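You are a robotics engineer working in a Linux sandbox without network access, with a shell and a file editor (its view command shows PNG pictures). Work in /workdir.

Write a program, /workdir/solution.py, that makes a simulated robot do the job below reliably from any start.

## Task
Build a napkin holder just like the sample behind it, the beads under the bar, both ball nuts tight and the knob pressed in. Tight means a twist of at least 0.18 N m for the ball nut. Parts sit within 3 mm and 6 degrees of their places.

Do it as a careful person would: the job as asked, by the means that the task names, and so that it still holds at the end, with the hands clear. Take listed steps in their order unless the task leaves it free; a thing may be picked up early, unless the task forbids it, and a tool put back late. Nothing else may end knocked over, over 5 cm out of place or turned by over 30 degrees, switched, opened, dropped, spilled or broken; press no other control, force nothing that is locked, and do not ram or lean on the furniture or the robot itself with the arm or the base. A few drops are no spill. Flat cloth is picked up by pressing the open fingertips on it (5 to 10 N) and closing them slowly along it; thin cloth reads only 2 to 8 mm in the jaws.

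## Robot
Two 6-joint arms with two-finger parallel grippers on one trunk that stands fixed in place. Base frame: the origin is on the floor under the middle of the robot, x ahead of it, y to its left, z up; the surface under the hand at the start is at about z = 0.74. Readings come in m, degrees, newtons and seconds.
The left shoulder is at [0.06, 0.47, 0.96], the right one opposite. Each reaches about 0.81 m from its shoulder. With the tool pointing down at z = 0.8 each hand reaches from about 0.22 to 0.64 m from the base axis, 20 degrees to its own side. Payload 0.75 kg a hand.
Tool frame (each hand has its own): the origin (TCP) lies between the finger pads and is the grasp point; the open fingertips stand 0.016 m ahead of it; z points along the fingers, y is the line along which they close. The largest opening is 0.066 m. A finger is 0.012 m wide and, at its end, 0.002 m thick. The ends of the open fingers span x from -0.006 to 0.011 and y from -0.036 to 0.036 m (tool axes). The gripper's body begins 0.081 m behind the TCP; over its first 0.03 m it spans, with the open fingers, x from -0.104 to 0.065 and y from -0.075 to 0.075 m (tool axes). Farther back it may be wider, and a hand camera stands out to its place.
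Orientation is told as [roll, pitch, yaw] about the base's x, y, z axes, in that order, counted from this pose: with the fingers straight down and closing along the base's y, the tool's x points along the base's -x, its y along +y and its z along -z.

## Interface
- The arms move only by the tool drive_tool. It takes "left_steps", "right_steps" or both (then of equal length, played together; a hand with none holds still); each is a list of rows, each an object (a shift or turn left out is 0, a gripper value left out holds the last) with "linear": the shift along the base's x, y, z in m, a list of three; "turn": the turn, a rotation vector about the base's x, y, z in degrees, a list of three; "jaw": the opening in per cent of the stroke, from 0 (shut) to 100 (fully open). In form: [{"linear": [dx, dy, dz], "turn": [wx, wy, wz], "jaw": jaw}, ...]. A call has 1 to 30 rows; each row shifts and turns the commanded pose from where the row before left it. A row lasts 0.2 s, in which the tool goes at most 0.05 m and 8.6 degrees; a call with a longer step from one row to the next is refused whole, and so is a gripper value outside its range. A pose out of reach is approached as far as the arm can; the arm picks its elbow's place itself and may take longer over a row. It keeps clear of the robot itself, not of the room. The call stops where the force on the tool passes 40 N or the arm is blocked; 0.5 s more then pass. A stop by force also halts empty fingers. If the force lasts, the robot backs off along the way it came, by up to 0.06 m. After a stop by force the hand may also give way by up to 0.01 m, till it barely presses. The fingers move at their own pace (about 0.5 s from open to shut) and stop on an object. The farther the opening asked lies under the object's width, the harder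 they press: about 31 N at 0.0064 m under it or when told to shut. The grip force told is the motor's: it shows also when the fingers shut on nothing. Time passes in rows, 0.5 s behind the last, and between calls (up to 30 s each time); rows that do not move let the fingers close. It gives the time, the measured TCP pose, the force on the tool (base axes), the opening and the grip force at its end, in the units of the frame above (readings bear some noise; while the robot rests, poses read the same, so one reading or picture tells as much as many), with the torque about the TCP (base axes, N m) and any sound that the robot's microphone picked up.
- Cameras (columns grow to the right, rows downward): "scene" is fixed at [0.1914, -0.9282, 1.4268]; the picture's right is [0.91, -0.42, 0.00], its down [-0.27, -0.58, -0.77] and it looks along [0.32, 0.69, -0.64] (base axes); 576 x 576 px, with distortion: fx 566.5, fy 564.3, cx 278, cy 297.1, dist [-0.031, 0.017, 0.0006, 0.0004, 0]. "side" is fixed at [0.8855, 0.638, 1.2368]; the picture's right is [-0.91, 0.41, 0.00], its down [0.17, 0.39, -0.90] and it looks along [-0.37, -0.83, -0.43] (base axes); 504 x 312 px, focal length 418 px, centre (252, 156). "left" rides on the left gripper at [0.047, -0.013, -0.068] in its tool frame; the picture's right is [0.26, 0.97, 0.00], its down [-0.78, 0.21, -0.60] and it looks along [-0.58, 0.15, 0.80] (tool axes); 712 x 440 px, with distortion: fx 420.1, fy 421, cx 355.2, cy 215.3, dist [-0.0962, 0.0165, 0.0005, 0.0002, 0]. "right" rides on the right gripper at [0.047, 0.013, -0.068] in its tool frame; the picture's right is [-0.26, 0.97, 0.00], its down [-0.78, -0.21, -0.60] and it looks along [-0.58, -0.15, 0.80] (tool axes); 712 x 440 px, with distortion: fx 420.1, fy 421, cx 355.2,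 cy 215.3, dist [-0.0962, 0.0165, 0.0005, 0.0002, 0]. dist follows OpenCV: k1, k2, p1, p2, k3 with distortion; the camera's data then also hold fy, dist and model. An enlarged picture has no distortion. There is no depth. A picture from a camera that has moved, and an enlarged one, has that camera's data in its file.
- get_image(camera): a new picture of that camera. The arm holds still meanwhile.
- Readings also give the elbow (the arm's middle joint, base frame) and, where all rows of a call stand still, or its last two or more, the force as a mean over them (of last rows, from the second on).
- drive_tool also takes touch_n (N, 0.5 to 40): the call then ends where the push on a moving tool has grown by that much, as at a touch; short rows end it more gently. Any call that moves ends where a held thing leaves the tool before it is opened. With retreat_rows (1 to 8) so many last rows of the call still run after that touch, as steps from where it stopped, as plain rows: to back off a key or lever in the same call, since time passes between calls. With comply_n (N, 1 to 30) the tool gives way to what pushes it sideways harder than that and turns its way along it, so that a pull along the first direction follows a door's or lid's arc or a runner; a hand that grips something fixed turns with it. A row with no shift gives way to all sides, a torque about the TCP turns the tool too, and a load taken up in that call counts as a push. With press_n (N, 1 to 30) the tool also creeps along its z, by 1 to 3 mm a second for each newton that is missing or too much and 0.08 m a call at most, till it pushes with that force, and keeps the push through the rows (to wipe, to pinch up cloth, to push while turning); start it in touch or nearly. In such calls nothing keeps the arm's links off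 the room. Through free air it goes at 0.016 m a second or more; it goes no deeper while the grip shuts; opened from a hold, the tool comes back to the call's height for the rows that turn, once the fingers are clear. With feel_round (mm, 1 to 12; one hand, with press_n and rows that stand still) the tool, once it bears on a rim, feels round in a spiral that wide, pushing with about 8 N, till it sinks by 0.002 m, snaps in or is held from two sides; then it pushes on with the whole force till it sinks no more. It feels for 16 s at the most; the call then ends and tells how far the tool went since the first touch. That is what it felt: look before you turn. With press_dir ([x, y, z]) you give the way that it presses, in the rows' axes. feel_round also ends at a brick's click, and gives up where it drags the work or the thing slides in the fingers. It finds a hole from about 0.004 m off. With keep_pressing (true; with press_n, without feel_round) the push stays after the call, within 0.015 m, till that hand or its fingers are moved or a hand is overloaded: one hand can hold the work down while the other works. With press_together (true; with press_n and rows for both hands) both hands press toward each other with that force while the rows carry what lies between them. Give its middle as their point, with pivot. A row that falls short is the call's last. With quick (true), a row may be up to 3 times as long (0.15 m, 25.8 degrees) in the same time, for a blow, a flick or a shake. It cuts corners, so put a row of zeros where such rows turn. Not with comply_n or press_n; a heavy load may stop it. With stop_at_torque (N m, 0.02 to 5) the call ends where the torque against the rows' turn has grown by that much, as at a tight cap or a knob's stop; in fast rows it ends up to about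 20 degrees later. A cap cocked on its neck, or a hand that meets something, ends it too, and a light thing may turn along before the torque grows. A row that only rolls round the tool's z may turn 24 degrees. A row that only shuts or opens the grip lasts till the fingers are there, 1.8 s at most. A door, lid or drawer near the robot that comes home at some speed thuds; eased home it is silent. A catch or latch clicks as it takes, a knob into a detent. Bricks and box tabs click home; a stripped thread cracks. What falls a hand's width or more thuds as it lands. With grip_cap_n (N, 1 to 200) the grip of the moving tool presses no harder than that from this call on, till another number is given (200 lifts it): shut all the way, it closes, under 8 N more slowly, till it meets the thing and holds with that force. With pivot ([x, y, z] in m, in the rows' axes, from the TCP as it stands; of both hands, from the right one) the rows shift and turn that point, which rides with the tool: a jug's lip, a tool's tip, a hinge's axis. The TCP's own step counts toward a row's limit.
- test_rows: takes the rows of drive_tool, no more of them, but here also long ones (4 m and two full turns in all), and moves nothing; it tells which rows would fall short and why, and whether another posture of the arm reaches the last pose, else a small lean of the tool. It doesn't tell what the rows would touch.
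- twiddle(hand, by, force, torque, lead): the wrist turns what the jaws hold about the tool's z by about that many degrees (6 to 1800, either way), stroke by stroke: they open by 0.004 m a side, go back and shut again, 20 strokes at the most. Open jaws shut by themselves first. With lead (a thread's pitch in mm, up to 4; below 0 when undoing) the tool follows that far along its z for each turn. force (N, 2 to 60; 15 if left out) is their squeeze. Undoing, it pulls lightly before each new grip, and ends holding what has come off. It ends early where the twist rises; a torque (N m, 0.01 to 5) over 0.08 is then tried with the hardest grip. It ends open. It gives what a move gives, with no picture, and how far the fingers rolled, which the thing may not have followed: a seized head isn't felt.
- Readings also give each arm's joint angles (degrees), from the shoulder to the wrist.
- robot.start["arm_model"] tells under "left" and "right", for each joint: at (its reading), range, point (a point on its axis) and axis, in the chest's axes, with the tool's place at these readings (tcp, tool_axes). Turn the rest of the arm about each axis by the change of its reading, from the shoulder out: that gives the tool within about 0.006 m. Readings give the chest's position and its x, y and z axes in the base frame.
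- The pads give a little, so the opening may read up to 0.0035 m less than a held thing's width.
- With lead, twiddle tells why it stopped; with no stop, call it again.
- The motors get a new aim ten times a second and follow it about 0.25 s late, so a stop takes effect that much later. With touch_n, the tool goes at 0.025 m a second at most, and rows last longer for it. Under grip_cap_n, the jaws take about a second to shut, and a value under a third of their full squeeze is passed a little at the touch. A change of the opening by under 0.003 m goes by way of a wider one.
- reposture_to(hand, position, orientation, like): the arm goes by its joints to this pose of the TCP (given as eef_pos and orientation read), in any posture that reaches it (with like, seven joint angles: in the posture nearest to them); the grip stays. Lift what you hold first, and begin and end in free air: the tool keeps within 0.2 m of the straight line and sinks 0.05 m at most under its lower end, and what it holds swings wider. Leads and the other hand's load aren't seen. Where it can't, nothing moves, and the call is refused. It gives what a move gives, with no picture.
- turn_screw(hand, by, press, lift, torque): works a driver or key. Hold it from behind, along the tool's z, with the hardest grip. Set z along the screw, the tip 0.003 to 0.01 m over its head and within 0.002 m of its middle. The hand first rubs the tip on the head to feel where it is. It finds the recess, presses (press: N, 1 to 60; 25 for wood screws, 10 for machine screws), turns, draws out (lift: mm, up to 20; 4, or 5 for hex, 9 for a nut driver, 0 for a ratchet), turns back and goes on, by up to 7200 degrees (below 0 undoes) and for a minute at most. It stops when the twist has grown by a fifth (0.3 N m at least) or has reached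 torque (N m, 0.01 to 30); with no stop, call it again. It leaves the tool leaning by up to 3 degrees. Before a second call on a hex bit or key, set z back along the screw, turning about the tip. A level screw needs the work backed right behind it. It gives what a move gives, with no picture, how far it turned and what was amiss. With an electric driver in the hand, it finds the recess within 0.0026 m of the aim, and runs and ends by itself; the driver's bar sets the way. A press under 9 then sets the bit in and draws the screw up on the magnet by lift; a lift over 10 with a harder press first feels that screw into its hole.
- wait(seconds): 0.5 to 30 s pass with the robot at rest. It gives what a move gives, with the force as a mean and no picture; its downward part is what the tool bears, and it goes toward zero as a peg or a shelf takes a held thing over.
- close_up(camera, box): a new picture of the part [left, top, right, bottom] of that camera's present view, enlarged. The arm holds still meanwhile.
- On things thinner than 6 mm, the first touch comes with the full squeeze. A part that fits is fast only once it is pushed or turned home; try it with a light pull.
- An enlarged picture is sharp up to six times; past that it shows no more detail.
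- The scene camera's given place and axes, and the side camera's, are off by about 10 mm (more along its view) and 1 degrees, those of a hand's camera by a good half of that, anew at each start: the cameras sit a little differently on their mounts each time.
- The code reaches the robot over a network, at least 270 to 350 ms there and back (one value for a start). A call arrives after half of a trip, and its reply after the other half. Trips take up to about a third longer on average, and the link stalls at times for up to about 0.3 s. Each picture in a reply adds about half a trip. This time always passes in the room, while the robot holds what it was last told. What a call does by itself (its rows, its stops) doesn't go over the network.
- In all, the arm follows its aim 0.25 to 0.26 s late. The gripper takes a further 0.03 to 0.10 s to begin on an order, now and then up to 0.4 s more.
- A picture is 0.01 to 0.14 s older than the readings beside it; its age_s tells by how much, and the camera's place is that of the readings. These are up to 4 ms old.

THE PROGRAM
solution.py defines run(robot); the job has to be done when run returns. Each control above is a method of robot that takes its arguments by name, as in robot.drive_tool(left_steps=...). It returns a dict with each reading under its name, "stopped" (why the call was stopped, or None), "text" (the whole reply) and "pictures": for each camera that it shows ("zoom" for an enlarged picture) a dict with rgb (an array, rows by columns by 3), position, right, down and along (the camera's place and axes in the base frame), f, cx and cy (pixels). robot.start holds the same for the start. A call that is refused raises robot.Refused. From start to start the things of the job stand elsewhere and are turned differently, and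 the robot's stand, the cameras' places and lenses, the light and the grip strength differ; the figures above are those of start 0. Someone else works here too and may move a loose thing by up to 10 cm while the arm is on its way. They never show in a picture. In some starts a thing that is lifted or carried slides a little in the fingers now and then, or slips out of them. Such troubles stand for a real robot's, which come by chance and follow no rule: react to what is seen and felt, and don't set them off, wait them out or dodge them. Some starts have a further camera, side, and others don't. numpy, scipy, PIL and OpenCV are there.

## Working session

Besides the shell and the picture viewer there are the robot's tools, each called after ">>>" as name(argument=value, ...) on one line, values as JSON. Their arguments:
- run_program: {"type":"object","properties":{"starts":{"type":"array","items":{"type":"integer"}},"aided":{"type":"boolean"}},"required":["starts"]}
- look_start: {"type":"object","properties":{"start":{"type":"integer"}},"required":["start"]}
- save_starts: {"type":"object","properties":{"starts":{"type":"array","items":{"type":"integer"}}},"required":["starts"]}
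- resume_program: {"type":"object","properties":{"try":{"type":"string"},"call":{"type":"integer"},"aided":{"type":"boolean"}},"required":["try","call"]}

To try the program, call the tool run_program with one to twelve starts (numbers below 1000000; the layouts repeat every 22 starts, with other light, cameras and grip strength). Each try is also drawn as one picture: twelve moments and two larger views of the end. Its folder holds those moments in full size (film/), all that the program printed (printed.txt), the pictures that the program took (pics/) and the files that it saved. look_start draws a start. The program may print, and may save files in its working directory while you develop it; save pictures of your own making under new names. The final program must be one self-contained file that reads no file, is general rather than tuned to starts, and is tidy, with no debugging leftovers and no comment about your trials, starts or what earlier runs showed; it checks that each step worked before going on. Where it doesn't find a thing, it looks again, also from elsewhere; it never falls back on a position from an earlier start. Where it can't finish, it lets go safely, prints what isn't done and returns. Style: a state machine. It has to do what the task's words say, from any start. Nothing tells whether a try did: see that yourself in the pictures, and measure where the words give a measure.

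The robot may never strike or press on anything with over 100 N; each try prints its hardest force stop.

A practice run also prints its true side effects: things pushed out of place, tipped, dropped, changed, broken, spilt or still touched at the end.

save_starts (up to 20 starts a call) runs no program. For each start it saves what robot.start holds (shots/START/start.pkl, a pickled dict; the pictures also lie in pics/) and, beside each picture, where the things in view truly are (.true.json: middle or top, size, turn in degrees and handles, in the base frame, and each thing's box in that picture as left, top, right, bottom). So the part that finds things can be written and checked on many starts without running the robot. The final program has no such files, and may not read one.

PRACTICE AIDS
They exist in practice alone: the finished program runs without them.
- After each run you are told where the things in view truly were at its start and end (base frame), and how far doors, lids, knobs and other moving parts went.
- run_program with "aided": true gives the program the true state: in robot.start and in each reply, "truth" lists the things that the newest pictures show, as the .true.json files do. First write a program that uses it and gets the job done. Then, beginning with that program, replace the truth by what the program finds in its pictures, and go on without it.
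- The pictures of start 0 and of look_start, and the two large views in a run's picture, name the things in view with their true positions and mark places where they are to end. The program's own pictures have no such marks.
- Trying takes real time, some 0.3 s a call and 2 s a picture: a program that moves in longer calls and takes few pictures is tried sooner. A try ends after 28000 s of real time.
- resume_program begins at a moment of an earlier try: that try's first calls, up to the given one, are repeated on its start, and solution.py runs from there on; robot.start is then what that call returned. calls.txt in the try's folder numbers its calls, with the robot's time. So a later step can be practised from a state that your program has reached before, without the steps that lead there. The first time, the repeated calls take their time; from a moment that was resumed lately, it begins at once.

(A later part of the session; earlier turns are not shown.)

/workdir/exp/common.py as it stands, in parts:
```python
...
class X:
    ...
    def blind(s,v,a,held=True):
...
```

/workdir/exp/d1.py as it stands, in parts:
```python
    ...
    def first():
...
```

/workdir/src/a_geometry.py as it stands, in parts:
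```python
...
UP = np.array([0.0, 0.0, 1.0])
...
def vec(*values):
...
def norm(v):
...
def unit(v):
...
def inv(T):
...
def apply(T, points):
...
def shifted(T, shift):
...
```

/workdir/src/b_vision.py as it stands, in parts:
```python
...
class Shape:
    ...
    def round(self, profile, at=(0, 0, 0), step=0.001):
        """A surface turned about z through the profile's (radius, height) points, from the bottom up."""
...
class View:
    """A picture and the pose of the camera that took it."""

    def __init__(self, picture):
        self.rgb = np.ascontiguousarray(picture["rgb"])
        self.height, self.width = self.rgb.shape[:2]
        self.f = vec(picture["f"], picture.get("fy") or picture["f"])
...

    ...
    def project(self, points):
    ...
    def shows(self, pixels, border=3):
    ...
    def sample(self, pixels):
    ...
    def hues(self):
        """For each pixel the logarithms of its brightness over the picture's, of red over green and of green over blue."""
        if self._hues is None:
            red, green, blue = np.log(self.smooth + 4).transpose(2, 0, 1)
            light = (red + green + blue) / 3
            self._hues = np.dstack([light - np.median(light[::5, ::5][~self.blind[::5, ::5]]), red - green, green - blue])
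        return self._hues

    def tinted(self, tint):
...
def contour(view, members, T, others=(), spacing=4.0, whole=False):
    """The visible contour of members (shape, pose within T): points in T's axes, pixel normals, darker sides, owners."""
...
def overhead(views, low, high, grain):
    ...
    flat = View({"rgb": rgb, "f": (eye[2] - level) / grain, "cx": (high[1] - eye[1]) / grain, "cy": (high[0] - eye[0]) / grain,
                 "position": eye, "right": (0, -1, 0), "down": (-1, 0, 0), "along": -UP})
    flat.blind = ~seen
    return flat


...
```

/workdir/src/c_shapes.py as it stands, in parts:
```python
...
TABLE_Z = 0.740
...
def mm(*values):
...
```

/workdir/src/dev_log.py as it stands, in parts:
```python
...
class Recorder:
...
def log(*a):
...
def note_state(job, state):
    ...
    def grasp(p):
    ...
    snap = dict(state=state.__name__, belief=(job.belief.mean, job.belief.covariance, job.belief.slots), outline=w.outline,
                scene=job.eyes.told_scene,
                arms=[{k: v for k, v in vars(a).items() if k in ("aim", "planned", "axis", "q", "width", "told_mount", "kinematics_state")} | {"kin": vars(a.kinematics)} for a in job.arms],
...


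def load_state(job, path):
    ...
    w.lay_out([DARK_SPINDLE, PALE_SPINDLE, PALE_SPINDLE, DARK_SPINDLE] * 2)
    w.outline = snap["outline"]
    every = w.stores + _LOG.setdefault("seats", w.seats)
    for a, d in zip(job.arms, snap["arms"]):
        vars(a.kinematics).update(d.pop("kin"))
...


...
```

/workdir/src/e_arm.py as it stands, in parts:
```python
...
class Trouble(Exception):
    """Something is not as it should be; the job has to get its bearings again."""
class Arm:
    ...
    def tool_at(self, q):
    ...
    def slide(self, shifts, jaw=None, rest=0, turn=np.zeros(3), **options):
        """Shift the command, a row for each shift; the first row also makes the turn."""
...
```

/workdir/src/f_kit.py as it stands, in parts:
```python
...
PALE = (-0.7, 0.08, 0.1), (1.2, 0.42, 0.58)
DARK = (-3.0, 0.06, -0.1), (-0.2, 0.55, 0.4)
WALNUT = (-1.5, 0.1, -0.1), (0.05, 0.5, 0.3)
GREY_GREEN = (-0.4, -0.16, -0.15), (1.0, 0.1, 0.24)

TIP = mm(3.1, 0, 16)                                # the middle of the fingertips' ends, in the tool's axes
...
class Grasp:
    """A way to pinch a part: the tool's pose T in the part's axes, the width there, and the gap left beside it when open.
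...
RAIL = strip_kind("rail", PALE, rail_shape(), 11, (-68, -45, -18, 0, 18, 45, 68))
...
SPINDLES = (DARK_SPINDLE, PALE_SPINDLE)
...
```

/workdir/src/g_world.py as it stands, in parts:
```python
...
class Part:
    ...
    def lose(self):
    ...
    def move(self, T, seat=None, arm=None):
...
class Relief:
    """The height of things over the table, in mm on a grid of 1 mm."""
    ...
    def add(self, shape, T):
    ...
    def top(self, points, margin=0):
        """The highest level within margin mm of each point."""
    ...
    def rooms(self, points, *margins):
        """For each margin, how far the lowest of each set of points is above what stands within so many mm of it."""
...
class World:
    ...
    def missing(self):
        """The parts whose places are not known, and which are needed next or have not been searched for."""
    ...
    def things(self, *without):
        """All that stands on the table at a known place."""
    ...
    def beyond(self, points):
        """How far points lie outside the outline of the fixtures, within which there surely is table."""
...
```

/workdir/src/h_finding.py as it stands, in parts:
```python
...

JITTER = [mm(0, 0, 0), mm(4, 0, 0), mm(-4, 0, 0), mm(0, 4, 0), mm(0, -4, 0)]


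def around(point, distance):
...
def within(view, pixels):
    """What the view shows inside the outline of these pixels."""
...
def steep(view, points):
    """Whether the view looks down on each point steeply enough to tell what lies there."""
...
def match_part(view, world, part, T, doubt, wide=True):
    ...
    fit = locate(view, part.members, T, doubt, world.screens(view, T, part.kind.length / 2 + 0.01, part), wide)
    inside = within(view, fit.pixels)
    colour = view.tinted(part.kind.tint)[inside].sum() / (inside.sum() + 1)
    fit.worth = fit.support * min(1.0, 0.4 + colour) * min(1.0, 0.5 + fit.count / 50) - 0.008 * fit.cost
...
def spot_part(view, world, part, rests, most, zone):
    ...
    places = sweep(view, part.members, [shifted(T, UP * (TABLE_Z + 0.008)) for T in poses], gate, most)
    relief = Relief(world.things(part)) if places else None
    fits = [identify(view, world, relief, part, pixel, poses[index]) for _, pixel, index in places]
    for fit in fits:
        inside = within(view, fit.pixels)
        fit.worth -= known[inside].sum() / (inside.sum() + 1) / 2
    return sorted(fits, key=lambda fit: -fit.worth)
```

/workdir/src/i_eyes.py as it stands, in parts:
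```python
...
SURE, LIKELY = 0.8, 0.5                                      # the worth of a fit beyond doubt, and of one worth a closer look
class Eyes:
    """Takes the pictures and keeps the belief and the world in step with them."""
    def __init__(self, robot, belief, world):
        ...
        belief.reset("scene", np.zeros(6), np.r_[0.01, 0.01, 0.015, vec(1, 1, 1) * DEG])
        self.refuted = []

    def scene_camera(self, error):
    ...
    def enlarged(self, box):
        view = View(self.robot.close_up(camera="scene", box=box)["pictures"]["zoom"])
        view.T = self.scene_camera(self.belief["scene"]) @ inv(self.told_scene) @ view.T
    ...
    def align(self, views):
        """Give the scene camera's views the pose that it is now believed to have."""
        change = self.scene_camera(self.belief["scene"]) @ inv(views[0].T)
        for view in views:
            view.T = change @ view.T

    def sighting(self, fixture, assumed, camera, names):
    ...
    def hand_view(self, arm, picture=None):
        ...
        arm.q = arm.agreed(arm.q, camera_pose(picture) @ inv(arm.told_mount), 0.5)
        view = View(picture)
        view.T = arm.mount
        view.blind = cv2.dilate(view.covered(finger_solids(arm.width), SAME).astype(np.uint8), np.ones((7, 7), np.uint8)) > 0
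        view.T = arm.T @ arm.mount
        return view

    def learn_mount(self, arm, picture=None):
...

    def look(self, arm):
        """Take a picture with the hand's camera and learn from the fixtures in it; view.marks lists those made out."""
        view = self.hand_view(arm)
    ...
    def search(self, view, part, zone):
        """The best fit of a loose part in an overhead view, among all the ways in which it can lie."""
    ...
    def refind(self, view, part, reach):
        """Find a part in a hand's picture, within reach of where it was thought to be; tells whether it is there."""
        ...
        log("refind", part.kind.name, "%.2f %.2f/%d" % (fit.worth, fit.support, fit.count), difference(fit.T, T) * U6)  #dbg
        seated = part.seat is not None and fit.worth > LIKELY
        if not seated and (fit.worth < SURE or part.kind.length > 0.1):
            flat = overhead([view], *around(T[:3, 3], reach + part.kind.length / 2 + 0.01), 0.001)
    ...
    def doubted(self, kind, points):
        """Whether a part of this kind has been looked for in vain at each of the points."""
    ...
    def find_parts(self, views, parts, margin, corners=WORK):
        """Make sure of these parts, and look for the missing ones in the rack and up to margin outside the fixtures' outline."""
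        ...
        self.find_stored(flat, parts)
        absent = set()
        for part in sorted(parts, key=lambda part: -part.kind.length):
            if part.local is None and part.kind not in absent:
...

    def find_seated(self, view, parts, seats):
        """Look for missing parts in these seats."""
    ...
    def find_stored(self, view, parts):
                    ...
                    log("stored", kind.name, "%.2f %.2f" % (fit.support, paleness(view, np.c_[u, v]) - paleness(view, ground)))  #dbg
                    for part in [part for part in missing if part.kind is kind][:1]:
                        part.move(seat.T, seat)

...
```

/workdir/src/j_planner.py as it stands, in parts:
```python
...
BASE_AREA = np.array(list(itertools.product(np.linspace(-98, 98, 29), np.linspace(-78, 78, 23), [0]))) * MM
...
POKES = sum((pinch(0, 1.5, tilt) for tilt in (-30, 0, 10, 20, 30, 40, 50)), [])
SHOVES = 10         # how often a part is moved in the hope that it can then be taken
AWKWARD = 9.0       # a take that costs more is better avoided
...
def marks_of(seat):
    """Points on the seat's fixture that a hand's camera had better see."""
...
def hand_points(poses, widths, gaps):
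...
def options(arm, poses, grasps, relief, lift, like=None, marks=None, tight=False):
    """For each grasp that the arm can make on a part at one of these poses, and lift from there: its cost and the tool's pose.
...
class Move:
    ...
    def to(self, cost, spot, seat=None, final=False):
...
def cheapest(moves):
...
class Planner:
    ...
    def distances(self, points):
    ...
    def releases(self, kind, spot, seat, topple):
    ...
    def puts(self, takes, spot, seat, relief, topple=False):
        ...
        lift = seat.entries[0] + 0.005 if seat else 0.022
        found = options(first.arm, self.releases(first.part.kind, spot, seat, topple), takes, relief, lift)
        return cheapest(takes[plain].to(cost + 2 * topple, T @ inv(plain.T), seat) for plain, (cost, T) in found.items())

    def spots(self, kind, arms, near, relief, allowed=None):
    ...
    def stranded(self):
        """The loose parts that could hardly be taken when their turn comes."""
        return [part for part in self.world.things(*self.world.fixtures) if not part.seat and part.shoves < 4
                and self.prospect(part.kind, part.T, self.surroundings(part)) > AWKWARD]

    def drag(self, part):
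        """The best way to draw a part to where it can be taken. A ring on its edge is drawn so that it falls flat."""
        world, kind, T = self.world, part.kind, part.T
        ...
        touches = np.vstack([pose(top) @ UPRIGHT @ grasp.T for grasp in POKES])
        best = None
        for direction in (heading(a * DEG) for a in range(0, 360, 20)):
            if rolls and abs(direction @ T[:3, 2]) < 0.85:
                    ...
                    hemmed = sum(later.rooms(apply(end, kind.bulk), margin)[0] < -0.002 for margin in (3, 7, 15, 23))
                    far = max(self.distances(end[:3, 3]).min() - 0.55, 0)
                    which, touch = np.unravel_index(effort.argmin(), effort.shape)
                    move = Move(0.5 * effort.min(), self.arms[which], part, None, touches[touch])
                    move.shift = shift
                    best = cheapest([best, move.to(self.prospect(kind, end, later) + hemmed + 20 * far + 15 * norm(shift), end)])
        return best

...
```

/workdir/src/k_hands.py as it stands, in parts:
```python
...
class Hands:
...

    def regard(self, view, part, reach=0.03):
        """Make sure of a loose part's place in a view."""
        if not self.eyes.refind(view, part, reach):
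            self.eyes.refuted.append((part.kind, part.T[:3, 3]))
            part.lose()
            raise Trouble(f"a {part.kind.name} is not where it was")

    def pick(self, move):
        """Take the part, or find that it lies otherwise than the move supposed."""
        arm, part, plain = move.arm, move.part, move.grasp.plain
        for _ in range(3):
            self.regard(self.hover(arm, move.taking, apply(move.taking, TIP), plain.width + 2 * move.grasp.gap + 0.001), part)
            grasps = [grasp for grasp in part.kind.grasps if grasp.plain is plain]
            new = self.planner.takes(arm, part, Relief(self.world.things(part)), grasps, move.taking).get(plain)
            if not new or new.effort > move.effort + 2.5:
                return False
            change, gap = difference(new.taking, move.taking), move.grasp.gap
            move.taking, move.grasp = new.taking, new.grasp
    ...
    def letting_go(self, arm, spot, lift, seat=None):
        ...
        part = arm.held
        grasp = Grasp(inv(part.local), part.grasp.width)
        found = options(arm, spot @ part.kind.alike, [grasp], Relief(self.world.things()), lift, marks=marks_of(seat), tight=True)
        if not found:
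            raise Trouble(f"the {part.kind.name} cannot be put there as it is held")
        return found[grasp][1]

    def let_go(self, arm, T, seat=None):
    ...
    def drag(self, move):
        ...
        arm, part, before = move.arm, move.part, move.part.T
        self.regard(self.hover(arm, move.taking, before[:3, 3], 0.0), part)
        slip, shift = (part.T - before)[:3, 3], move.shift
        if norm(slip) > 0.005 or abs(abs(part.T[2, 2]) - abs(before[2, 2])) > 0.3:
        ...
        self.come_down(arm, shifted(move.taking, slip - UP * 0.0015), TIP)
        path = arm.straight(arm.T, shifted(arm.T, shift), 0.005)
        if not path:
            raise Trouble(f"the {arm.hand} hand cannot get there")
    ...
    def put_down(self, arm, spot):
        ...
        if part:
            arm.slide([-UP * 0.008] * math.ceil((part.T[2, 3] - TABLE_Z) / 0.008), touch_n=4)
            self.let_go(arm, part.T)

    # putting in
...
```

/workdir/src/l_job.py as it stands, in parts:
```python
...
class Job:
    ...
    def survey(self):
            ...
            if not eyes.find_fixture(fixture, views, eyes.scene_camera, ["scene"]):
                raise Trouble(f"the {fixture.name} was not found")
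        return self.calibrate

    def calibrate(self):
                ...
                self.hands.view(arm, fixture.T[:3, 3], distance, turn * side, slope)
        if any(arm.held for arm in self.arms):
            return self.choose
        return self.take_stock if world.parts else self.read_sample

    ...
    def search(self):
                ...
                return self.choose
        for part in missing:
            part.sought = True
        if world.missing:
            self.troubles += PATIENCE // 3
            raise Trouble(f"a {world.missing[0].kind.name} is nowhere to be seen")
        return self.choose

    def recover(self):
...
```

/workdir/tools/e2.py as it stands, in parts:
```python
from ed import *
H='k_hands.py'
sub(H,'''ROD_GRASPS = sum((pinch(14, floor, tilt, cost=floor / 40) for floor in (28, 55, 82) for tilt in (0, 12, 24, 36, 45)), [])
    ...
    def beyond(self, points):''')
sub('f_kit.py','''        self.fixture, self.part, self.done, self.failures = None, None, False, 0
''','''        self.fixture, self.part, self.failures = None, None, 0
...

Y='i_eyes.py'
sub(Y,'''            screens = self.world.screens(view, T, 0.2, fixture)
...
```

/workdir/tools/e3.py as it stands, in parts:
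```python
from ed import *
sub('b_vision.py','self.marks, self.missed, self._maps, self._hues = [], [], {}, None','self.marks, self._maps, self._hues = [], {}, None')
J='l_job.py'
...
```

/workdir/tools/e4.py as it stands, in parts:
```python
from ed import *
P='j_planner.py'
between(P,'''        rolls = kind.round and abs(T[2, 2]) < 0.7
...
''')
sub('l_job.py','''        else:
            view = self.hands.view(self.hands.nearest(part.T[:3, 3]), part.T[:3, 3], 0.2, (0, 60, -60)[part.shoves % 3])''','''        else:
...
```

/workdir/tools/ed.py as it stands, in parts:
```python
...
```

```bash
cd /workdir/tools; cat > /tmp/p1.py <<'EOF'
from ed import *
# A
sub('k_hands.py','''    def regard(self, view, part, reach=0.03):
        """Make sure of a loose part's place in a view."""
        if not self.eyes.refind(view, part, reach):
            self.eyes.refuted.append((part.kind, part.T[:3, 3]))
            part.lose()
            raise Trouble(f"a {part.kind.name} is not where it was")
''','''    def regard(self, view, part, reach=0.03):
        """Make sure of a loose part's place in a view."""
        if not self.eyes.refind(view, part, reach):
            if self.eyes.displays(view, part):
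                self.eyes.refuted.append((part.kind, part.T[:3, 3]))
            part.lose()
            raise Trouble(f"a {part.kind.name} is not where it was")

    def approach(self, arm, T, part, jaw):
        """Hover over T and make sure of the part's place: from there, or from farther off if too little of it shows."""
        view = self.hover(arm, T, apply(T, TIP), jaw)
        if self.eyes.displays(view, part):
            return self.regard(view, part)
        start = arm.tool_at(arm.planned)
        self.regard(self.view(arm, part.T[:3, 3], 0.22) or view, part)
        self.go(arm, start, jaw)
''')
sub('k_hands.py','''            self.regard(self.hover(arm, move.taking, apply(move.taking, TIP), plain.width + 2 * move.grasp.gap + 0.001), part)
''','''            self.approach(arm, move.taking, part, plain.width + 2 * move.grasp.gap + 0.001)
''')
sub('k_hands.py','''        self.regard(self.hover(arm, move.taking, before[:3, 3], 0.0), part)
''','''        self.approach(arm, move.taking, part, 0.0)
''')
sub('i_eyes.py','''    def look(self, arm):
''','''    def displays(self, view, part):
        """Whether the view would show enough of a part to tell by."""
        screens = self.world.screens(view, part.T, part.kind.length / 2 + 0.01, part)
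        return len(contour(view, part.members, part.T, screens, 3.0)[0]) > 45

    def look(self, arm):
''')
# C
sub('k_hands.py','''        grasp = Grasp(inv(part.local), part.grasp.width)
        found = options(arm, spot @ part.kind.alike, [grasp], Relief(self.world.things()), lift, marks=marks_of(seat), tight=True)
        if not found:
            raise Trouble(f"the {part.kind.name} cannot be put there as it is held")
        return found[grasp][1]
''','''        grasp, relief = Grasp(inv(part.local), part.grasp.width), Relief(self.world.things())
        for drop in DROPS[:1 if seat else None]:
            found = options(arm, shifted(spot, UP * drop) @ part.kind.alike, [grasp], relief, lift, marks=marks_of(seat), tight=True)
            if found:
                return found[grasp][1]
        raise Trouble(f"the {part.kind.name} cannot be put there as it is held")
''')
sub('j_planner.py','''        found = options(first.arm, self.releases(first.part.kind, spot, seat, topple), takes, relief, lift)
        return cheapest(takes[plain].to(cost + 2 * topple, T @ inv(plain.T), seat) for plain, (cost, T) in found.items())
''','''        for drop in DROPS[:None if first.part.arm and not seat else 1]:
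            found = options(first.arm, shifted(self.releases(first.part.kind, spot, seat, topple), UP * drop), takes, relief, lift)
            if found:
                return cheapest(takes[plain].to(cost + 2 * topple + 500 * drop, T @ inv(plain.T), seat)
                                for plain, (cost, T) in found.items())
        return None
''')
sub('j_planner.py','''SHOVES = 10 ''','''DROPS = mm(0, 3, 6)     # how far over its place a part may be let go, if the fingers stick out below it
SHOVES = 16 ''')
sub('k_hands.py','''            arm.slide([-UP * 0.008] * math.ceil((part.T[2, 3] - TABLE_Z) / 0.008), touch_n=4)
            self.let_go(arm, part.T)
''','''            points = np.vstack([apply(part.T, part.kind.bulk), hand_points(arm.T[None], arm.width, 0.0)[0][0]])
            with contextlib.suppress(Trouble):
                self.descend(arm, TIP, apply(arm.T, TIP)[2] - Relief(self.world.things()).rooms(points, 1)[0], 0.008)
            self.let_go(arm, part.T)
''')
EOF
python3 /tmp/p1.py; cd ..; grep -n "NO ROUTE\|LOOSEN\|DRAG\|dragged\|TROUBLE" runs/028_start2208/out.txt | cut -c1-170; ls runs/028_start2208/snap* | tail -12; sed -n 1,40p src/a_geometry.py | head -70
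```

```text
101:[95] LOOSEN rail [ 0.71 -0.24  0.75] [ 0. -0.  1.] None
102:[95] DRAG right 0.9/23.8 [-13.79  11.57   0.  ]
110:[98] LOOSEN rail [ 0.71 -0.25  0.75] [-0. -0.  1.] None
111:[98] DRAG right 0.9/24.1 [ 3.13 17.73  0.  ]
118:[107] dragged [ 6.07 16.96 -3.53  0.07 -0.02 -0.08] [ 3.13 17.73  0.  ] [-6.4 -3.3  2.8]
124:[109] LOOSEN rail [ 0.7  -0.23  0.75] [ 0. -0.  1.] None
125:[109] DRAG right 0.8/23.8 [-9.   15.59  0.  ]
132:[119] dragged [-1.16  6.75 -0.58  0.06 -1.15 -0.89] [-9.   15.59  0.  ] [4.4 0.2 2.7]
139:[123] LOOSEN rail [ 0.7  -0.23  0.75] [-0. -0.  1.] None
140:[123] DRAG right 0.9/23.8 [-9.   15.59  0.  ]
147:[132] dragged [-0.79  5.23 -3.4   0.47 -0.86 -0.81] [-9.   15.59  0.  ] [7.4 1.4 3.4]
669:[656] NO ROUTE rail
671:[656] LOOSEN rail [ 0.7  -0.22  0.75] [-0. -0.  1.] None
672:[656] DRAG right 1.4/24.2 [ 27.   -46.77   0.  ]
679:[662] dragged [ 27.27 -41.25  -3.45   0.65  -0.8    0.87] [ 27.   -46.77   0.  ] [-4.2  0.1  4.7]
684:[664] NO ROUTE rail
686:[664] LOOSEN rail [ 0.72 -0.26  0.75] [-0.01 -0.01  1.  ] None
687:[664] DRAG right 0.9/22.9 [ 14.07 -79.77   0.  ]
694:[671] dragged [ 18.44 -58.52  -2.26   0.47  -1.96   1.25] [ 14.07 -79.77   0.  ] [-0.6  3.3  7.1]
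699:[673] NO ROUTE rail
701:[673] LOOSEN rail [ 0.74 -0.31  0.75] [-0.03  0.02  1.  ] None
702:[673] DRAG right 1.5/22.6 [  3.13 -17.73   0.  ]
708:[675] NO ROUTE rail
710:[675] LOOSEN rail [ 0.74 -0.34  0.75] [-0.   -0.01  1.  ] None
711:[675] DRAG right 0.9/21.8 [ -3.13 -17.73   0.  ]
718:[684] dragged [-1.32 -6.69 -3.5   0.26 -1.47  0.72] [ -3.13 -17.73   0.  ] [7.  2.9 2.6]
723:[686] NO ROUTE rail
725:[686] LOOSEN rail [ 0.74 -0.36  0.75] [-0.02  0.01  1.  ] None
726:[686] DRAG right 0.8/11.3 [-27.   -46.77   0.  ]
733:[694] dragged [-19.45 -31.92  -4.17   0.44  -2.43   1.6 ] [-27.   -46.77   0.  ] [5.8 4.1 4.6]
739:[698] NO ROUTE rail
741:[698] LOOSEN rail [ 0.71 -0.4   0.75] [-0. -0.  1.] None
742:[698] DRAG right 0.5/9.8 [ -3.13 -17.73   0.  ]
749:[708] dragged [ 2.01 -9.04 -2.56  0.18 -0.97  0.8 ] [ -3.13 -17.73   0.  ] [6.8 2.4 2.2]
755:[711] NO ROUTE rail
runs/028_start2208/snap_0664_choose.pkl
runs/028_start2208/snap_0664_loosen.pkl
runs/028_start2208/snap_0673_choose.pkl
runs/028_start2208/snap_0673_loosen.pkl
runs/028_start2208/snap_0675_choose.pkl
runs/028_start2208/snap_0675_loosen.pkl
runs/028_start2208/snap_0686_choose.pkl
runs/028_start2208/snap_0686_loosen.pkl
runs/028_start2208/snap_0698_choose.pkl
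runs/028_start2208/snap_0698_loosen.pkl
runs/028_start2208/snap_0711_choose.pkl
runs/028_start2208/snap_0711_leave.pkl
import contextlib
import copy
import functools
import itertools
import math

import cv2
import numpy as np
from scipy.linalg import block_diag
from scipy.optimize import linprog
from scipy.spatial import ConvexHull, cKDTree
from scipy.spatial.transform import Rotation

cv2.setNumThreads(1)

# ---------------------------------------------------------------- rigid motions

UP = np.array([0.0, 0.0, 1.0])
TOOL_DOWN = np.diag([-1.0, 1.0, -1.0])
DEG = math.pi / 180
MM = 0.001
SAME = np.eye(4)


def vec(*values):
    return np.array(values, float)


def norm(v):
    return float(np.linalg.norm(v))


def unit(v):
    return np.asarray(v, float) / (np.linalg.norm(v, axis=-1, keepdims=True) + 1e-12)


def wrap(angle, period=2 * math.pi):
    return (angle + period / 2) % period - period / 2

Traceback (most recent call last):
  File "/tmp/p1.py", line 1, in <module>
    from ed import *
ModuleNotFoundError: No module named 'ed'
```

```bash
cd /workdir/tools; PYTHONPATH=. python3 /tmp/p1.py; cat lib.py | head -30; python3 t_top.py 028_start2208:95; grep -n "def shifted" -A6 ../src/a_geometry.py; sed -n '/^def tool_axes/,/^class/p' ../src/a_geometry.py | head -40
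```

```text
import sys,time,os
sys.path.insert(0,'/workdir/tools')
from logs import *; from mont import mont
for _f in sorted(os.listdir('/workdir/src')):
    if _f[1]=='_' and _f.endswith('.py'): exec(compile(open('/workdir/src/'+_f).read(),_f,'exec'))
exec(open('/workdir/src/dev_log.py').read())
U6=np.array([1e3,1e3,1e3,1/DEG,1/DEG,1/DEG])
def draw(view,members,T,others=(),im=None,col=(0,255,0),sc=2,gamma=0.6):
    if im is None:
        im=cv2.resize(view.rgb[:,:,::-1],None,fx=sc,fy=sc,interpolation=cv2.INTER_CUBIC); im=np.ascontiguousarray((255*(im/255.)**gamma).astype(np.uint8))
    P,N,s,o=contour(view,members,T,others,3.0)
    if len(P):
        for p in view.project(apply(T,P)): cv2.circle(im,tuple(np.round(((p+.5)*sc-.5)*16).astype(int).tolist()),int(10*max(1,sc/2)),col,-1,cv2.LINE_AA,4)
    return im
def reading(r,h): return pose(r[h+'_eef_pos'],Rotation.from_euler('xyz',r[h+'_orientation'],degrees=True).as_matrix()@TOOL_DOWN)
from scipy.spatial import cKDTree
def dense(view,members,T):
    eye=apply(inv(T),view.T[:3,3]); Ps=[];Ns=[]
    for sh,M in members:
        P,N,_=sh.outline(apply(inv(M),eye)); Ps.append(apply(M,P)); Ns.append(N@M[:3,:3].T)
    P=np.vstack(Ps); N=unit(((np.vstack(Ns)@T[:3,:3].T)@view.T[:3,:3])[:,:2])
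    return view.project(apply(T,P)),N
def fit_params(make,G,keys,data,iters=4,reach=3,eps=5e-5,verbose=True):
    """data: list of [view,T,cov,others,extra]; make(G,extra)->members"""
    G=dict(G)
    for it in range(iters):
        A=np.eye(len(keys))/0.003**2; b=np.zeros(len(keys)); sup=[]
        cache={}
        for d in data:
            view,T,cov,others,ex=d
80:def shifted(T, shift):
81-    moved = T.copy()
82-    moved[..., :3, 3] += shift
83-    return moved
84-
85-
86-def nudged(T, step):
def tool_axes(yaw, tilt=0.0, lean=0.0):
    """Fingers down; the camera looks toward yaw, the fingertips are tilted that way and leant to its left."""
    return rot_z(yaw) @ rot_y(-tilt) @ rot_x(lean) @ TOOL_DOWN


# ---------------------------------------------------------------- arm kinematics


class Kinematics:
```

View /workdir/view/out.png

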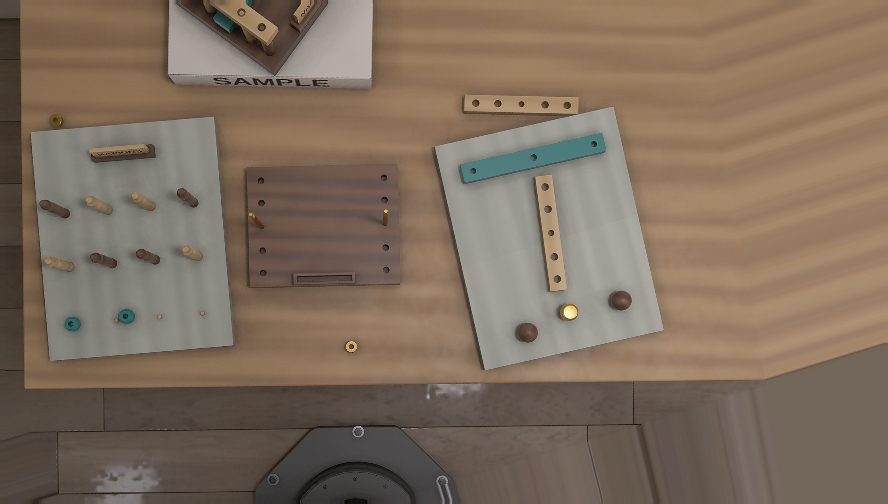

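```bash
cd /workdir/tools; cat > /tmp/p2.py <<'EOF'
from ed import *
sub('j_planner.py','''    def drag(self, part):
''','''    def remoteness(self, part, relief, later):
        """Tells for a shift how far the part would then still have to be drawn, round what is in its way, to lie handy."""
        steps = np.arange(-40, 41) * 0.009
        shifts = np.stack(np.broadcast_arrays(steps[:, None], steps, 0.0), -1)
        bodies, places = apply(part.T, 0.88 * part.kind.bulk) + shifts[:, :, None], part.T[:3, 3] + shifts
        distance = self.distances(places).min(0)
        free = (relief.rooms(bodies, 0)[0] > -0.0015) & (distance < 0.74) & (self.world.beyond(places) < 0.09)
        way = np.where(free & (later.rooms(bodies, 15)[0] > -0.002), 3 * np.maximum(distance - 0.55, 0), 1.0)
        for _ in range(70):
            way = np.where(free, np.minimum(way, cv2.erode(way, cv2.getStructuringElement(cv2.MORPH_CROSS, (3, 3))) + 0.009), 1.0)
        way = cv2.erode(way, np.ones((3, 3), np.uint8))
        return lambda shift: way[tuple(np.round(shift[:2] / 0.009).astype(int) + 40)]

    def drag(self, part):
''')
sub('j_planner.py','''        best = None
        for direction in''','''        best, remoteness = None, self.remoteness(part, relief, later)
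        for direction in''')
sub('j_planner.py','''                    far = max(self.distances(end[:3, 3]).min() - 0.55, 0)
''','')
sub('j_planner.py','''                    best = cheapest([best, move.to(self.prospect(kind, end, later) + hemmed + 20 * far + 15 * norm(shift), end)])
''','''                    rest = self.prospect(kind, end, later) + hemmed + 40 * remoteness(shift) * (not topples)
                    best = cheapest([best, move.to(rest + 15 * norm(shift), end)])
''')
sub('k_hands.py','''shifted(arm.T, shift), 0.005)
        if not path:''','''shifted(arm.T, shift + 0.006 * unit(shift)), 0.005)
        if not path:''')
EOF
PYTHONPATH=. python3 /tmp/p2.py; cat > t_drag.py <<'EOF'
from t_st import *
job=job_at(sys.argv[1],int(sys.argv[2]),'loosen'); w=job.world; pl=job.planner
for part in pl.stranded():
    print(part.kind.name,part.T[:3,3])
    for k in range(9):
        t=time.time()
        pr=pl.prospect(part.kind,part.T,pl.surroundings(part))
        if pr<AWKWARD: print('ok',pr); break
        m=pl.drag(part)
        if not m: print('none'); break
        print(k,'%.1f %.1f'%(m.effort,m.cost),m.shift*1e3,m.spot[:3,3],'%.1fs'%(time.time()-t))
        part.move(m.spot)
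EOF
python3 t_drag.py 028_start2208 95
```

```text
rail [ 0.71 -0.24  0.75]
0 0.9 31.2 [  18.75 -106.36    0.  ] [ 0.73 -0.35  0.75] 0.3s
1 0.8 27.6 [  6.25 -35.45   0.  ] [ 0.74 -0.38  0.75] 0.5s
2 0.8 26.3 [  6.25 -35.45   0.  ] [ 0.74 -0.42  0.75] 0.5s
3 0.9 10.8 [-76.12 -27.7    0.  ] [ 0.67 -0.45  0.75] 0.6s
ok 4.798431985142937
```

```bash
cd /workdir/tools; cat > /tmp/p3.py <<'EOF'
from ed import *
sub('j_planner.py','part.shoves < 4','part.shoves < 6')
# F
sub('b_vision.py','''    def __init__(self, picture):
        self.rgb = np.ascontiguousarray(picture["rgb"])
''','''    def __init__(self, picture, cast=(0.0, 0.0)):
        self.rgb, self.cast = np.ascontiguousarray(picture["rgb"]), cast
''')
sub('b_vision.py','''        """For each pixel the logarithms of its brightness over the picture's, of red over green and of green over blue."""
''','''        """For each pixel the logarithms of its brightness over the picture's, of red over green and of green over blue.

        The camera's colour cast is taken off the last two."""
''')
sub('b_vision.py','''            self._hues = np.dstack([light - np.median(light[::5, ::5][~self.blind[::5, ::5]]), red - green, green - blue])
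''','''            self._hues = np.dstack([light - np.median(light[::5, ::5][~self.blind[::5, ::5]]),
                                    red - green - float(self.cast[0]), green - blue - float(self.cast[1])])
''')
sub('b_vision.py','''"along": -UP})
''','''"along": -UP}, views[0].cast)
''')
sub('f_kit.py','''GREY_GREEN = (-0.4, -0.16, -0.15), (1.0, 0.1, 0.24)
''','''GREY_GREEN = (-0.4, -0.25, -0.15), (1.0, 0.1, 0.24)
BOARD_HUES = vec(-0.03, 0.05)                       # of the rack and the tray, to a camera with no colour cast
''')
sub('i_eyes.py','''        self.refuted = []
''','''        self.refuted, self.casts = [], {"scene": [], "left": [], "right": []}

    def cast(self, camera):
        return np.median(self.casts[camera] or [(0, 0)], 0)

    def balance(self, camera, view, fixture):
        """Learn a camera's colour cast from the top of the rack or the tray."""
        pixels = view.project(apply(fixture.T, BASE_AREA))
        pixels = pixels[view.shows(pixels)]
        if fixture.tint is GREY_GREEN and len(pixels) > 300:
            self.casts[camera].append(np.median(-np.diff(np.log(view.sample(pixels) + 4)), 0) - BOARD_HUES)
''')
sub('i_eyes.py','''View(self.robot.close_up(camera="scene", box=box)["pictures"]["zoom"])''','''View(self.robot.close_up(camera="scene", box=box)["pictures"]["zoom"], self.cast("scene"))''')
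sub('i_eyes.py','''        """Give the scene camera's views the pose that it is now believed to have."""
''','''        """Give the scene camera's views the pose and the colour cast that it is now believed to have."""
''')
sub('i_eyes.py','''            view.T = change @ view.T
''','''            view.T, view.cast = change @ view.T, self.cast("scene")
''')
sub('i_eyes.py','''        view = View(picture)
''','''        view = View(picture, self.cast(arm.hand))
''')
sub('i_eyes.py','''                view.T = arm.T @ arm.mount
            report''','''                view.T = arm.T @ arm.mount
                self.balance(arm.hand, view, fixture)
            report''')
sub('l_job.py','''                raise Trouble(f"the {fixture.name} was not found")
''','''                raise Trouble(f"the {fixture.name} was not found")
            eyes.balance("scene", views[0], fixture)
''')
sub('l_job.py','''        if any(arm.held for arm in self.arms):
            return self.choose
        return self.take_stock if''','''        log("CASTS", *[(c, len(v), self.eyes.cast(c)) for c, v in self.eyes.casts.items()])  #dbg
        if any(arm.held for arm in self.arms):
            return self.choose
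        return self.take_stock if''')
sub('dev_log.py','''                scene=job.eyes.told_scene,''','''                scene=job.eyes.told_scene, casts=job.eyes.casts,''')
sub('dev_log.py','''    w.outline = snap["outline"]
''','''    w.outline = snap["outline"]
    job.eyes.casts = snap.get("casts", job.eyes.casts)
''')
# B
sub('h_finding.py','''    inside = within(view, fit.pixels)
    colour = view''','''    inside = within(view, fit.pixels) & (view.rgb.min(2) < GLARE)
    colour = view''')
sub('h_finding.py','''mm(0, -4, 0)]
''','''mm(0, -4, 0)]
GLARE = 215     # a pixel that is so bright in all three colours tells nothing of a thing's own
''')
EOF
PYTHONPATH=. python3 /tmp/p3.py; cd ..; grep -n "TROUBLE\|refind\|other\|gone\|search [a-z]\|stored name" runs/028_start2217/out.txt | tail -50 | cut -c1-150;  grep -n "TROUBLE\|search [kc]\|gone" runs/028_start2213/out.txt | head -30 | cut -c1-150
```

```text
641:[538] refind dark spindle 0.88 0.89/118 [ 0.54  0.53 -0.02 -0.02 -0.    0.  ]
668:[565] refind dark spindle 0.93 0.93/133 [ 0.4   0.8  -0.13 -0.2   0.02 -0.  ]
711:[636] refind name plate 0.98 1.00/52 [-0.85  0.74 -0.15 -0.13  0.04  0.16]
728:[651] refind name plate 0.37 0.95/111 [-0.74 -1.24 -0.06  0.47 -0.26  0.01]
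729:[651]   other 0.73 0.28 0.47/54 [ -2.84   7.3   -0.05  -0.    -0.   176.5 ]
730:[651] TROUBLE a name plate is not where it was
737:[663] stored name plate 0.67 -0.86
738:[663] search rail (0.27, array([ 403.5 , -175.3 ,  777.97]), array([ 0., -0.,  1.]))
744:[665] refind name plate 0.38 0.98/41 [-2.87 -0.13  0.04  0.07 -0.11  0.04]
745:[665]   other 0.58 0.56 0.92/50 [ 2.12 -4.75 -4.5  -0.03  0.02 -0.07]
749:[674] TROUBLE the fingers did not close on the name plate
756:[686] gone name plate [0.55 0.15 0.77]
757:[686] stored name plate 0.67 -0.88
758:[686] search rail (0.23, array([504.39, -56.89, 778.33]), array([-0.35,  0.93, -0.08]))
764:[688] refind name plate 0.34 0.91/49 [-2.68  2.96 -0.04 -0.16 -0.08 -0.2 ]
765:[688]   other 0.57 0.53 0.96/49 [ 2.08 12.28 -4.55 -0.03  0.02  0.01]
768:[690] refind name plate 0.36 0.64/86 [-0.24 -0.82 -0.22 -1.77 -0.5  -0.34]
769:[690]   other 0.44 0.28 0.51/96 [-3.45  5.18 11.75  0.02 -0.4   0.13]
770:[690] TROUBLE a name plate is not where it was
777:[702] stored name plate 0.68 -0.90
778:[702] search rail (0.16, array([421.34, -28.17, 758.63]), array([0.  , 0.74, 0.67]))
784:[704] refind name plate 0.33 0.88/48 [-2.55  3.45 -0.04 -0.2  -0.07 -0.19]
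785:[704]   other 0.53 0.42 0.65/84 [-0.6   3.78  7.63 -0.03 -0.15 -0.09]
786:[704] TROUBLE a name plate is not where it was
793:[716] stored name plate 0.67 -0.88
794:[716] search rail (0.43, array([511.11, 302.64, 746.11]), array([-0.,  0.,  1.]))
800:[718] refind name plate 0.34 0.91/49 [-2.4   3.69 -0.05 -0.11 -0.16 -0.21]
801:[718]   other 0.57 0.56 0.95/57 [ 2.55  5.43 -4.52 -0.04  0.02 -0.09]
805:[725] TROUBLE the fingers did not close on the name plate
812:[737] gone name plate [0.55 0.16 0.77]
813:[737] stored name plate 0.69 -0.89
814:[737] search rail (0.26, array([505.04, -57.48, 778.38]), array([-0.36,  0.93, -0.05]))
820:[739] refind name plate 0.38 0.97/47 [-2.57 -0.13  0.03  0.17 -0.1   0.06]
821:[739]   other 0.53 0.38 0.82/59 [ 2.16  4.63 -4.46 -0.04  0.06 -0.09]
822:[739] TROUBLE a name plate is not where it was
829:[751] stored name plate 0.68 -0.87
830:[751] search rail (0.25, array([504.97, -57.52, 778.37]), array([-0.35,  0.94, -0.05]))
836:[753] refind name plate 0.34 0.89/51 [-2.54 -1.7   0.15 -0.05  0.49 -0.13]
837:[753]   other 0.54 0.37 0.80/59 [ 2.28 11.35 -4.51 -0.02  0.02 -0.06]
838:[753] TROUBLE a name plate is not where it was
845:[765] stored name plate 0.69 -0.87
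846:[765] search rail (0.44, array([512.1 , 302.69, 746.12]), array([-0.,  0.,  1.]))
852:[767] refind name plate 0.38 0.95/77 [-3.48 -1.42  0.16 -0.01  1.46 -0.11]
853:[767]   other 0.54 0.36 0.79/59 [ 1.89 -1.96 -4.53 -0.02  0.03 -0.06]
854:[767] TROUBLE a name plate is not where it was
861:[779] stored name plate 0.66 -0.89
862:[779] search rail (0.43, array([512.3 , 302.79, 746.06]), array([-0.,  0.,  1.]))
868:[781] refind name plate 0.34 0.91/80 [-3.27 -1.24  0.18 -0.01  1.9  -0.08]
869:[781]   other 0.52 0.38 0.66/77 [-0.93  6.26  7.29 -0.01 -0.29  0.05]
870:[781] TROUBLE a name plate is not where it was
44:[38] search knob (0.65, array([303.49,  56.7 , 740.03]), array([0., 0., 1.]))
49:[38] search collar (0.89, array([325.44, 123.75, 744.01]), array([-0.,  0.,  1.]))
50:[38] search collar (0.28, array([ 387.54, -345.01,  760.06]), array([-0., -0.,  1.]))
55:[40] search collar (-0.08, array([517.96,  63.25, 780.02]), array([-0.,  1.,  0.]))
59:[43] search collar None
62:[45] search collar None
66:[48] search collar None
69:[50] search collar None
72:[52] search collar None
75:[54] search collar (0.33, array([536.4 ,  51.48, 747.93]), array([ 0.,  1., -0.]))
78:[56] search collar None
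81:[58] search collar (0.32, array([454.09, 372.29, 747.95]), array([0., 1., 0.]))
84:[60] search collar (0.3, array([783.62, 379.1 , 747.96]), array([-0.,  1.,  0.]))
87:[62] search collar (0.18, array([453.21,  38.17, 743.68]), array([ 0., -0.,  1.]))
90:[64] search collar (0.23, array([416.41, 344.81, 747.91]), array([-0.,  1.,  0.]))
94:[67] search collar None
97:[69] search collar None
100:[71] search collar (0.19, array([ 461.88, -217.68,  747.96]), array([0., 1., 0.]))
103:[73] search collar None
106:[75] search collar None
109:[77] search collar (0.53, array([ 384.25, -342.31,  760.09]), array([0., 0., 1.]))
649:[619] TROUBLE a collar is not where it was
656:[634] search collar None
663:[636] search collar (0.39, array([ 389.55, -338.09,  760.17]), array([ 0., -0.,  1.]))
669:[639] search collar None
675:[642] search collar None
680:[644] search collar (0.51, array([ 383.81, -343.48,  760.08]), array([ 0., -0.,  1.]))
688:[646] TROUBLE a collar is not where it was
695:[661] search collar None
702:[663] search collar (0.36, array([ 392.92, -345.74,  764.14]), array([0., 1., 0.]))
```

```bash
cd /workdir; grep -h "stored name plate" runs/02[678]*/out.txt | awk '{print $NF}' | sort -n | tr '\n' ' '; echo; grep -h "refind" runs/02[678]*/out.txt | awk '{for(i=1;i<=NF;i++) if($i ~ /\//){split($i,a,"/"); if(a[1]>=0.85 && $(i-1)<0.6) print $0}}' | cut -c1-100 | grep -v "name plate" | head -20
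```

```text
-0.90 -0.89 -0.89 -0.88 -0.88 -0.87 -0.87 -0.86 1.43 1.72 1.72 1.73 1.74 1.75 1.76 1.79 1.80 1.83 1.84 1.85 1.85 1.85 1.88 1.88 1.90 1.91 1.94 1.94 1.95 1.96 1.96 1.96 2.04 2.06 2.07 2.08 2.09 2.12 2.12 
[296] refind pale spindle 0.54 0.93/131 [ 0.18 -0.23  0.13  0.35  0.13  0.  ]
[343] refind pale spindle 0.56 0.93/125 [-0.12 -0.5   0.14  0.09  0.04 -0.  ]
[123] refind rail 0.45 0.91/294 [ -5.88  -2.82  -1.14  -0.65 -14.75  -3.02]
[401] refind pale spindle 0.53 0.94/129 [-0.17  0.13  0.04  0.22 -0.17 -0.  ]
```

```bash
cd /workdir/tools; cat > /tmp/p4.py <<'EOF'
from ed import *
sub('i_eyes.py','''        seated = part.seat is not None and fit.worth > LIKELY
''','''        if not part.seat and fit.support > 0.88 and fit.count > 60:
            fit.worth = max(fit.worth, 0.7)
        seated = part.seat is not None and fit.worth > LIKELY
''')
sub('i_eyes.py','''                    for part in [part for part in missing if part.kind is kind][:1]:
''','''                    for part in [part for part in missing if part.kind is kind and (pale or kind in SPINDLES)][:1]:
''')
between('i_eyes.py','''        absent = set()
''','''    def find_seated''','''        for sure in (True, False):
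            absent = set()
            for part in sorted(parts, key=lambda part: -part.kind.length):
                if part.local is None and part.kind not in absent:
                    fit = self.search(flat, part, lambda points: (world.beyond(points) < margin) & steep(flat, points)
                                      & ~self.doubted(part.kind, points))
                    log("search", part.kind.name, fit and (round(float(fit.worth), 2), fit.T[:3, 3] * 1e3, fit.T[2, :3]))  #dbg
                    if fit and fit.worth > (SURE if sure or part.kind is RAIL else 0.72 if part.kind.tint in (PALE, DARK) else LIKELY):
                        part.move(fit.T)
                    else:
                        absent.add(part.kind)
                        parts = [other for other in parts if other.kind is not part.kind or fit and fit.worth > LIKELY / 2]

''')
sub('h_finding.py','''    relief = Relief(world.things(part)) if places else None
''','''    if not places:
        return []
    relief = Relief(world.things(part))
    fellows = Relief([other for other in world.things(part, *world.fixtures) if other.kind.tint is kind.tint and not other.seat])
''')
sub('h_finding.py','''        fit.worth -= known[inside].sum() / (inside.sum() + 1) / 2
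''','''        fit.worth -= known[inside].sum() / (inside.sum() + 1) / 2
        fit.worth -= 0.3 * (fellows.top(apply(fit.T, 0.5 * kind.bulk)) > TABLE_Z).any()
''')
sub('l_job.py','''        for part in missing:
            part.sought = True
        if world.missing:
''','''        for part in missing:
            part.sought = True
        if world.missing:
            for part in world.things(*world.fixtures):
                if not part.seat and part.kind.tint is world.missing[0].kind.tint:
                    part.move(None)
''')
EOF
PYTHONPATH=. python3 /tmp/p4.py; cat > t_stock.py <<'EOF'
from t_st import *
for arg in sys.argv[1:]:
    run=arg
    f=sorted(glob.glob('/workdir/runs/%s/snap_*_take_stock.pkl'%run))[0]; call=int(f.split('snap_')[1][:4])
    nxt=sorted(glob.glob('/workdir/runs/%s/snap_*_choose.pkl'%run))[0]; c2=int(nxt.split('snap_')[1][:4])
    job=job_at(run,call,'take_stock'); ref=job_at(run,c2,'choose')
    job.belief.mean=ref.belief.mean
    views=scene_at(job,c2)
    for fx in (job.world.rack,job.world.tray): job.eyes.balance('scene',views[0],fx)
    job.eyes.align(views)
    out=[]
    import lib
    def lg(*a):
        if a[0]=='search': out.append('%s %s'%(a[1][:4],a[2] and '%.2f'%a[2][0]))
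    lib.log=lg; Eyes.find_parts.__globals__['log']=lg
    t=time.time(); job.eyes.find_parts(views,list(job.world.parts),0.07)
    new=[(p.kind.name,(p.T[:3,3]*1e3).round()) for p in job.world.parts if p.local is not None and not any(q.kind is p.kind and q.local is not None and norm((q.T-p.T)[:3,3])<0.004 for q in ref.world.parts)]
    print(run,job.eyes.casts['scene'],'%.0fs'%(time.time()-t),'|',', '.join(out),'| missing',[p.kind.name for p in job.world.parts if p.local is None],'new',new)
EOF
python3 t_stock.py 028_start2213 028_start2205 028_start2217 028_start2202 028_start2208 028_start2209 028_start2212 028_start2214
```

```text
028_start2213 [array([-0.03, -0.01]), array([-0.03, -0.02])] 7s | bar 0.97, rail 0.99, rail 0.97, knob 0.86, ball 1.00, ball 1.00, bead 0.83, bead 0.82, coll 0.92, coll 0.89 | missing [] new [('collar', array([304.,  57., 744.])), ('knob', array([ 390., -343.,  756.]))]
028_start2205 [array([-0.04, -0.  ]), array([-0.04, -0.01])] 8s | bar 0.95, rail 0.99, rail 0.98, knob 0.95, ball 0.98, ball 0.97, bead 0.87, bead 0.86, coll 0.54, coll 0.54, coll None | missing ['collar'] new []
028_start2217 [array([-0.01, -0.  ]), array([-0.01, -0.01])] 20s | bar 0.49, rail 0.96, rail 0.71, knob 0.46, ball 0.40, bead 0.95, bead 0.92, coll 1.00, coll 0.89, bar 0.49, rail 0.66, knob 0.07, ball 0.50 | missing ['bar', 'rail', 'ball nut', 'ball nut', 'knob'] new []
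028_start2202 [array([0.04, 0.01]), array([0.04, 0.01])] 14s | bar 0.97, rail 0.97, rail 0.68, knob 0.97, ball 1.00, ball 1.00, bead 0.86, bead 0.80, coll 1.00, coll 1.00, rail 0.68, bead 0.80 | missing ['rail'] new []
028_start2208 [array([0.04, 0.03]), array([0.04, 0.02])] 7s | bar 0.96, rail 0.99, rail 0.97, knob 1.00, ball 1.00, ball 1.00, bead 0.80, coll 1.00, coll 0.89, bead 0.80, bead 0.79 | missing [] new []
028_start2209 [array([-0.02, -0.03]), array([-0.02, -0.04])] 7s | bar 0.88, rail 0.94, rail 0.90, knob 0.95, ball 1.00, ball 1.00, bead 0.95, bead 0.85, coll 1.00, coll 0.98 | missing [] new []
028_start2212 [array([0.04, 0.01]), array([0.04, 0.  ])] 7s | bar 0.94, rail 0.99, rail 0.98, knob 0.97, ball 1.00, ball 1.00, bead 0.81, bead 0.80, coll 1.00, coll 0.93, bead 0.80 | missing [] new []
028_start2214 [array([0.03, 0.02]), array([0.03, 0.  ])] 8s | bar 0.98, rail 0.99, rail 0.99, knob 1.00, ball 1.00, ball 0.99, bead 0.84, bead 0.81, coll 1.00, coll 0.58, coll 0.58 | missing [] new []
```

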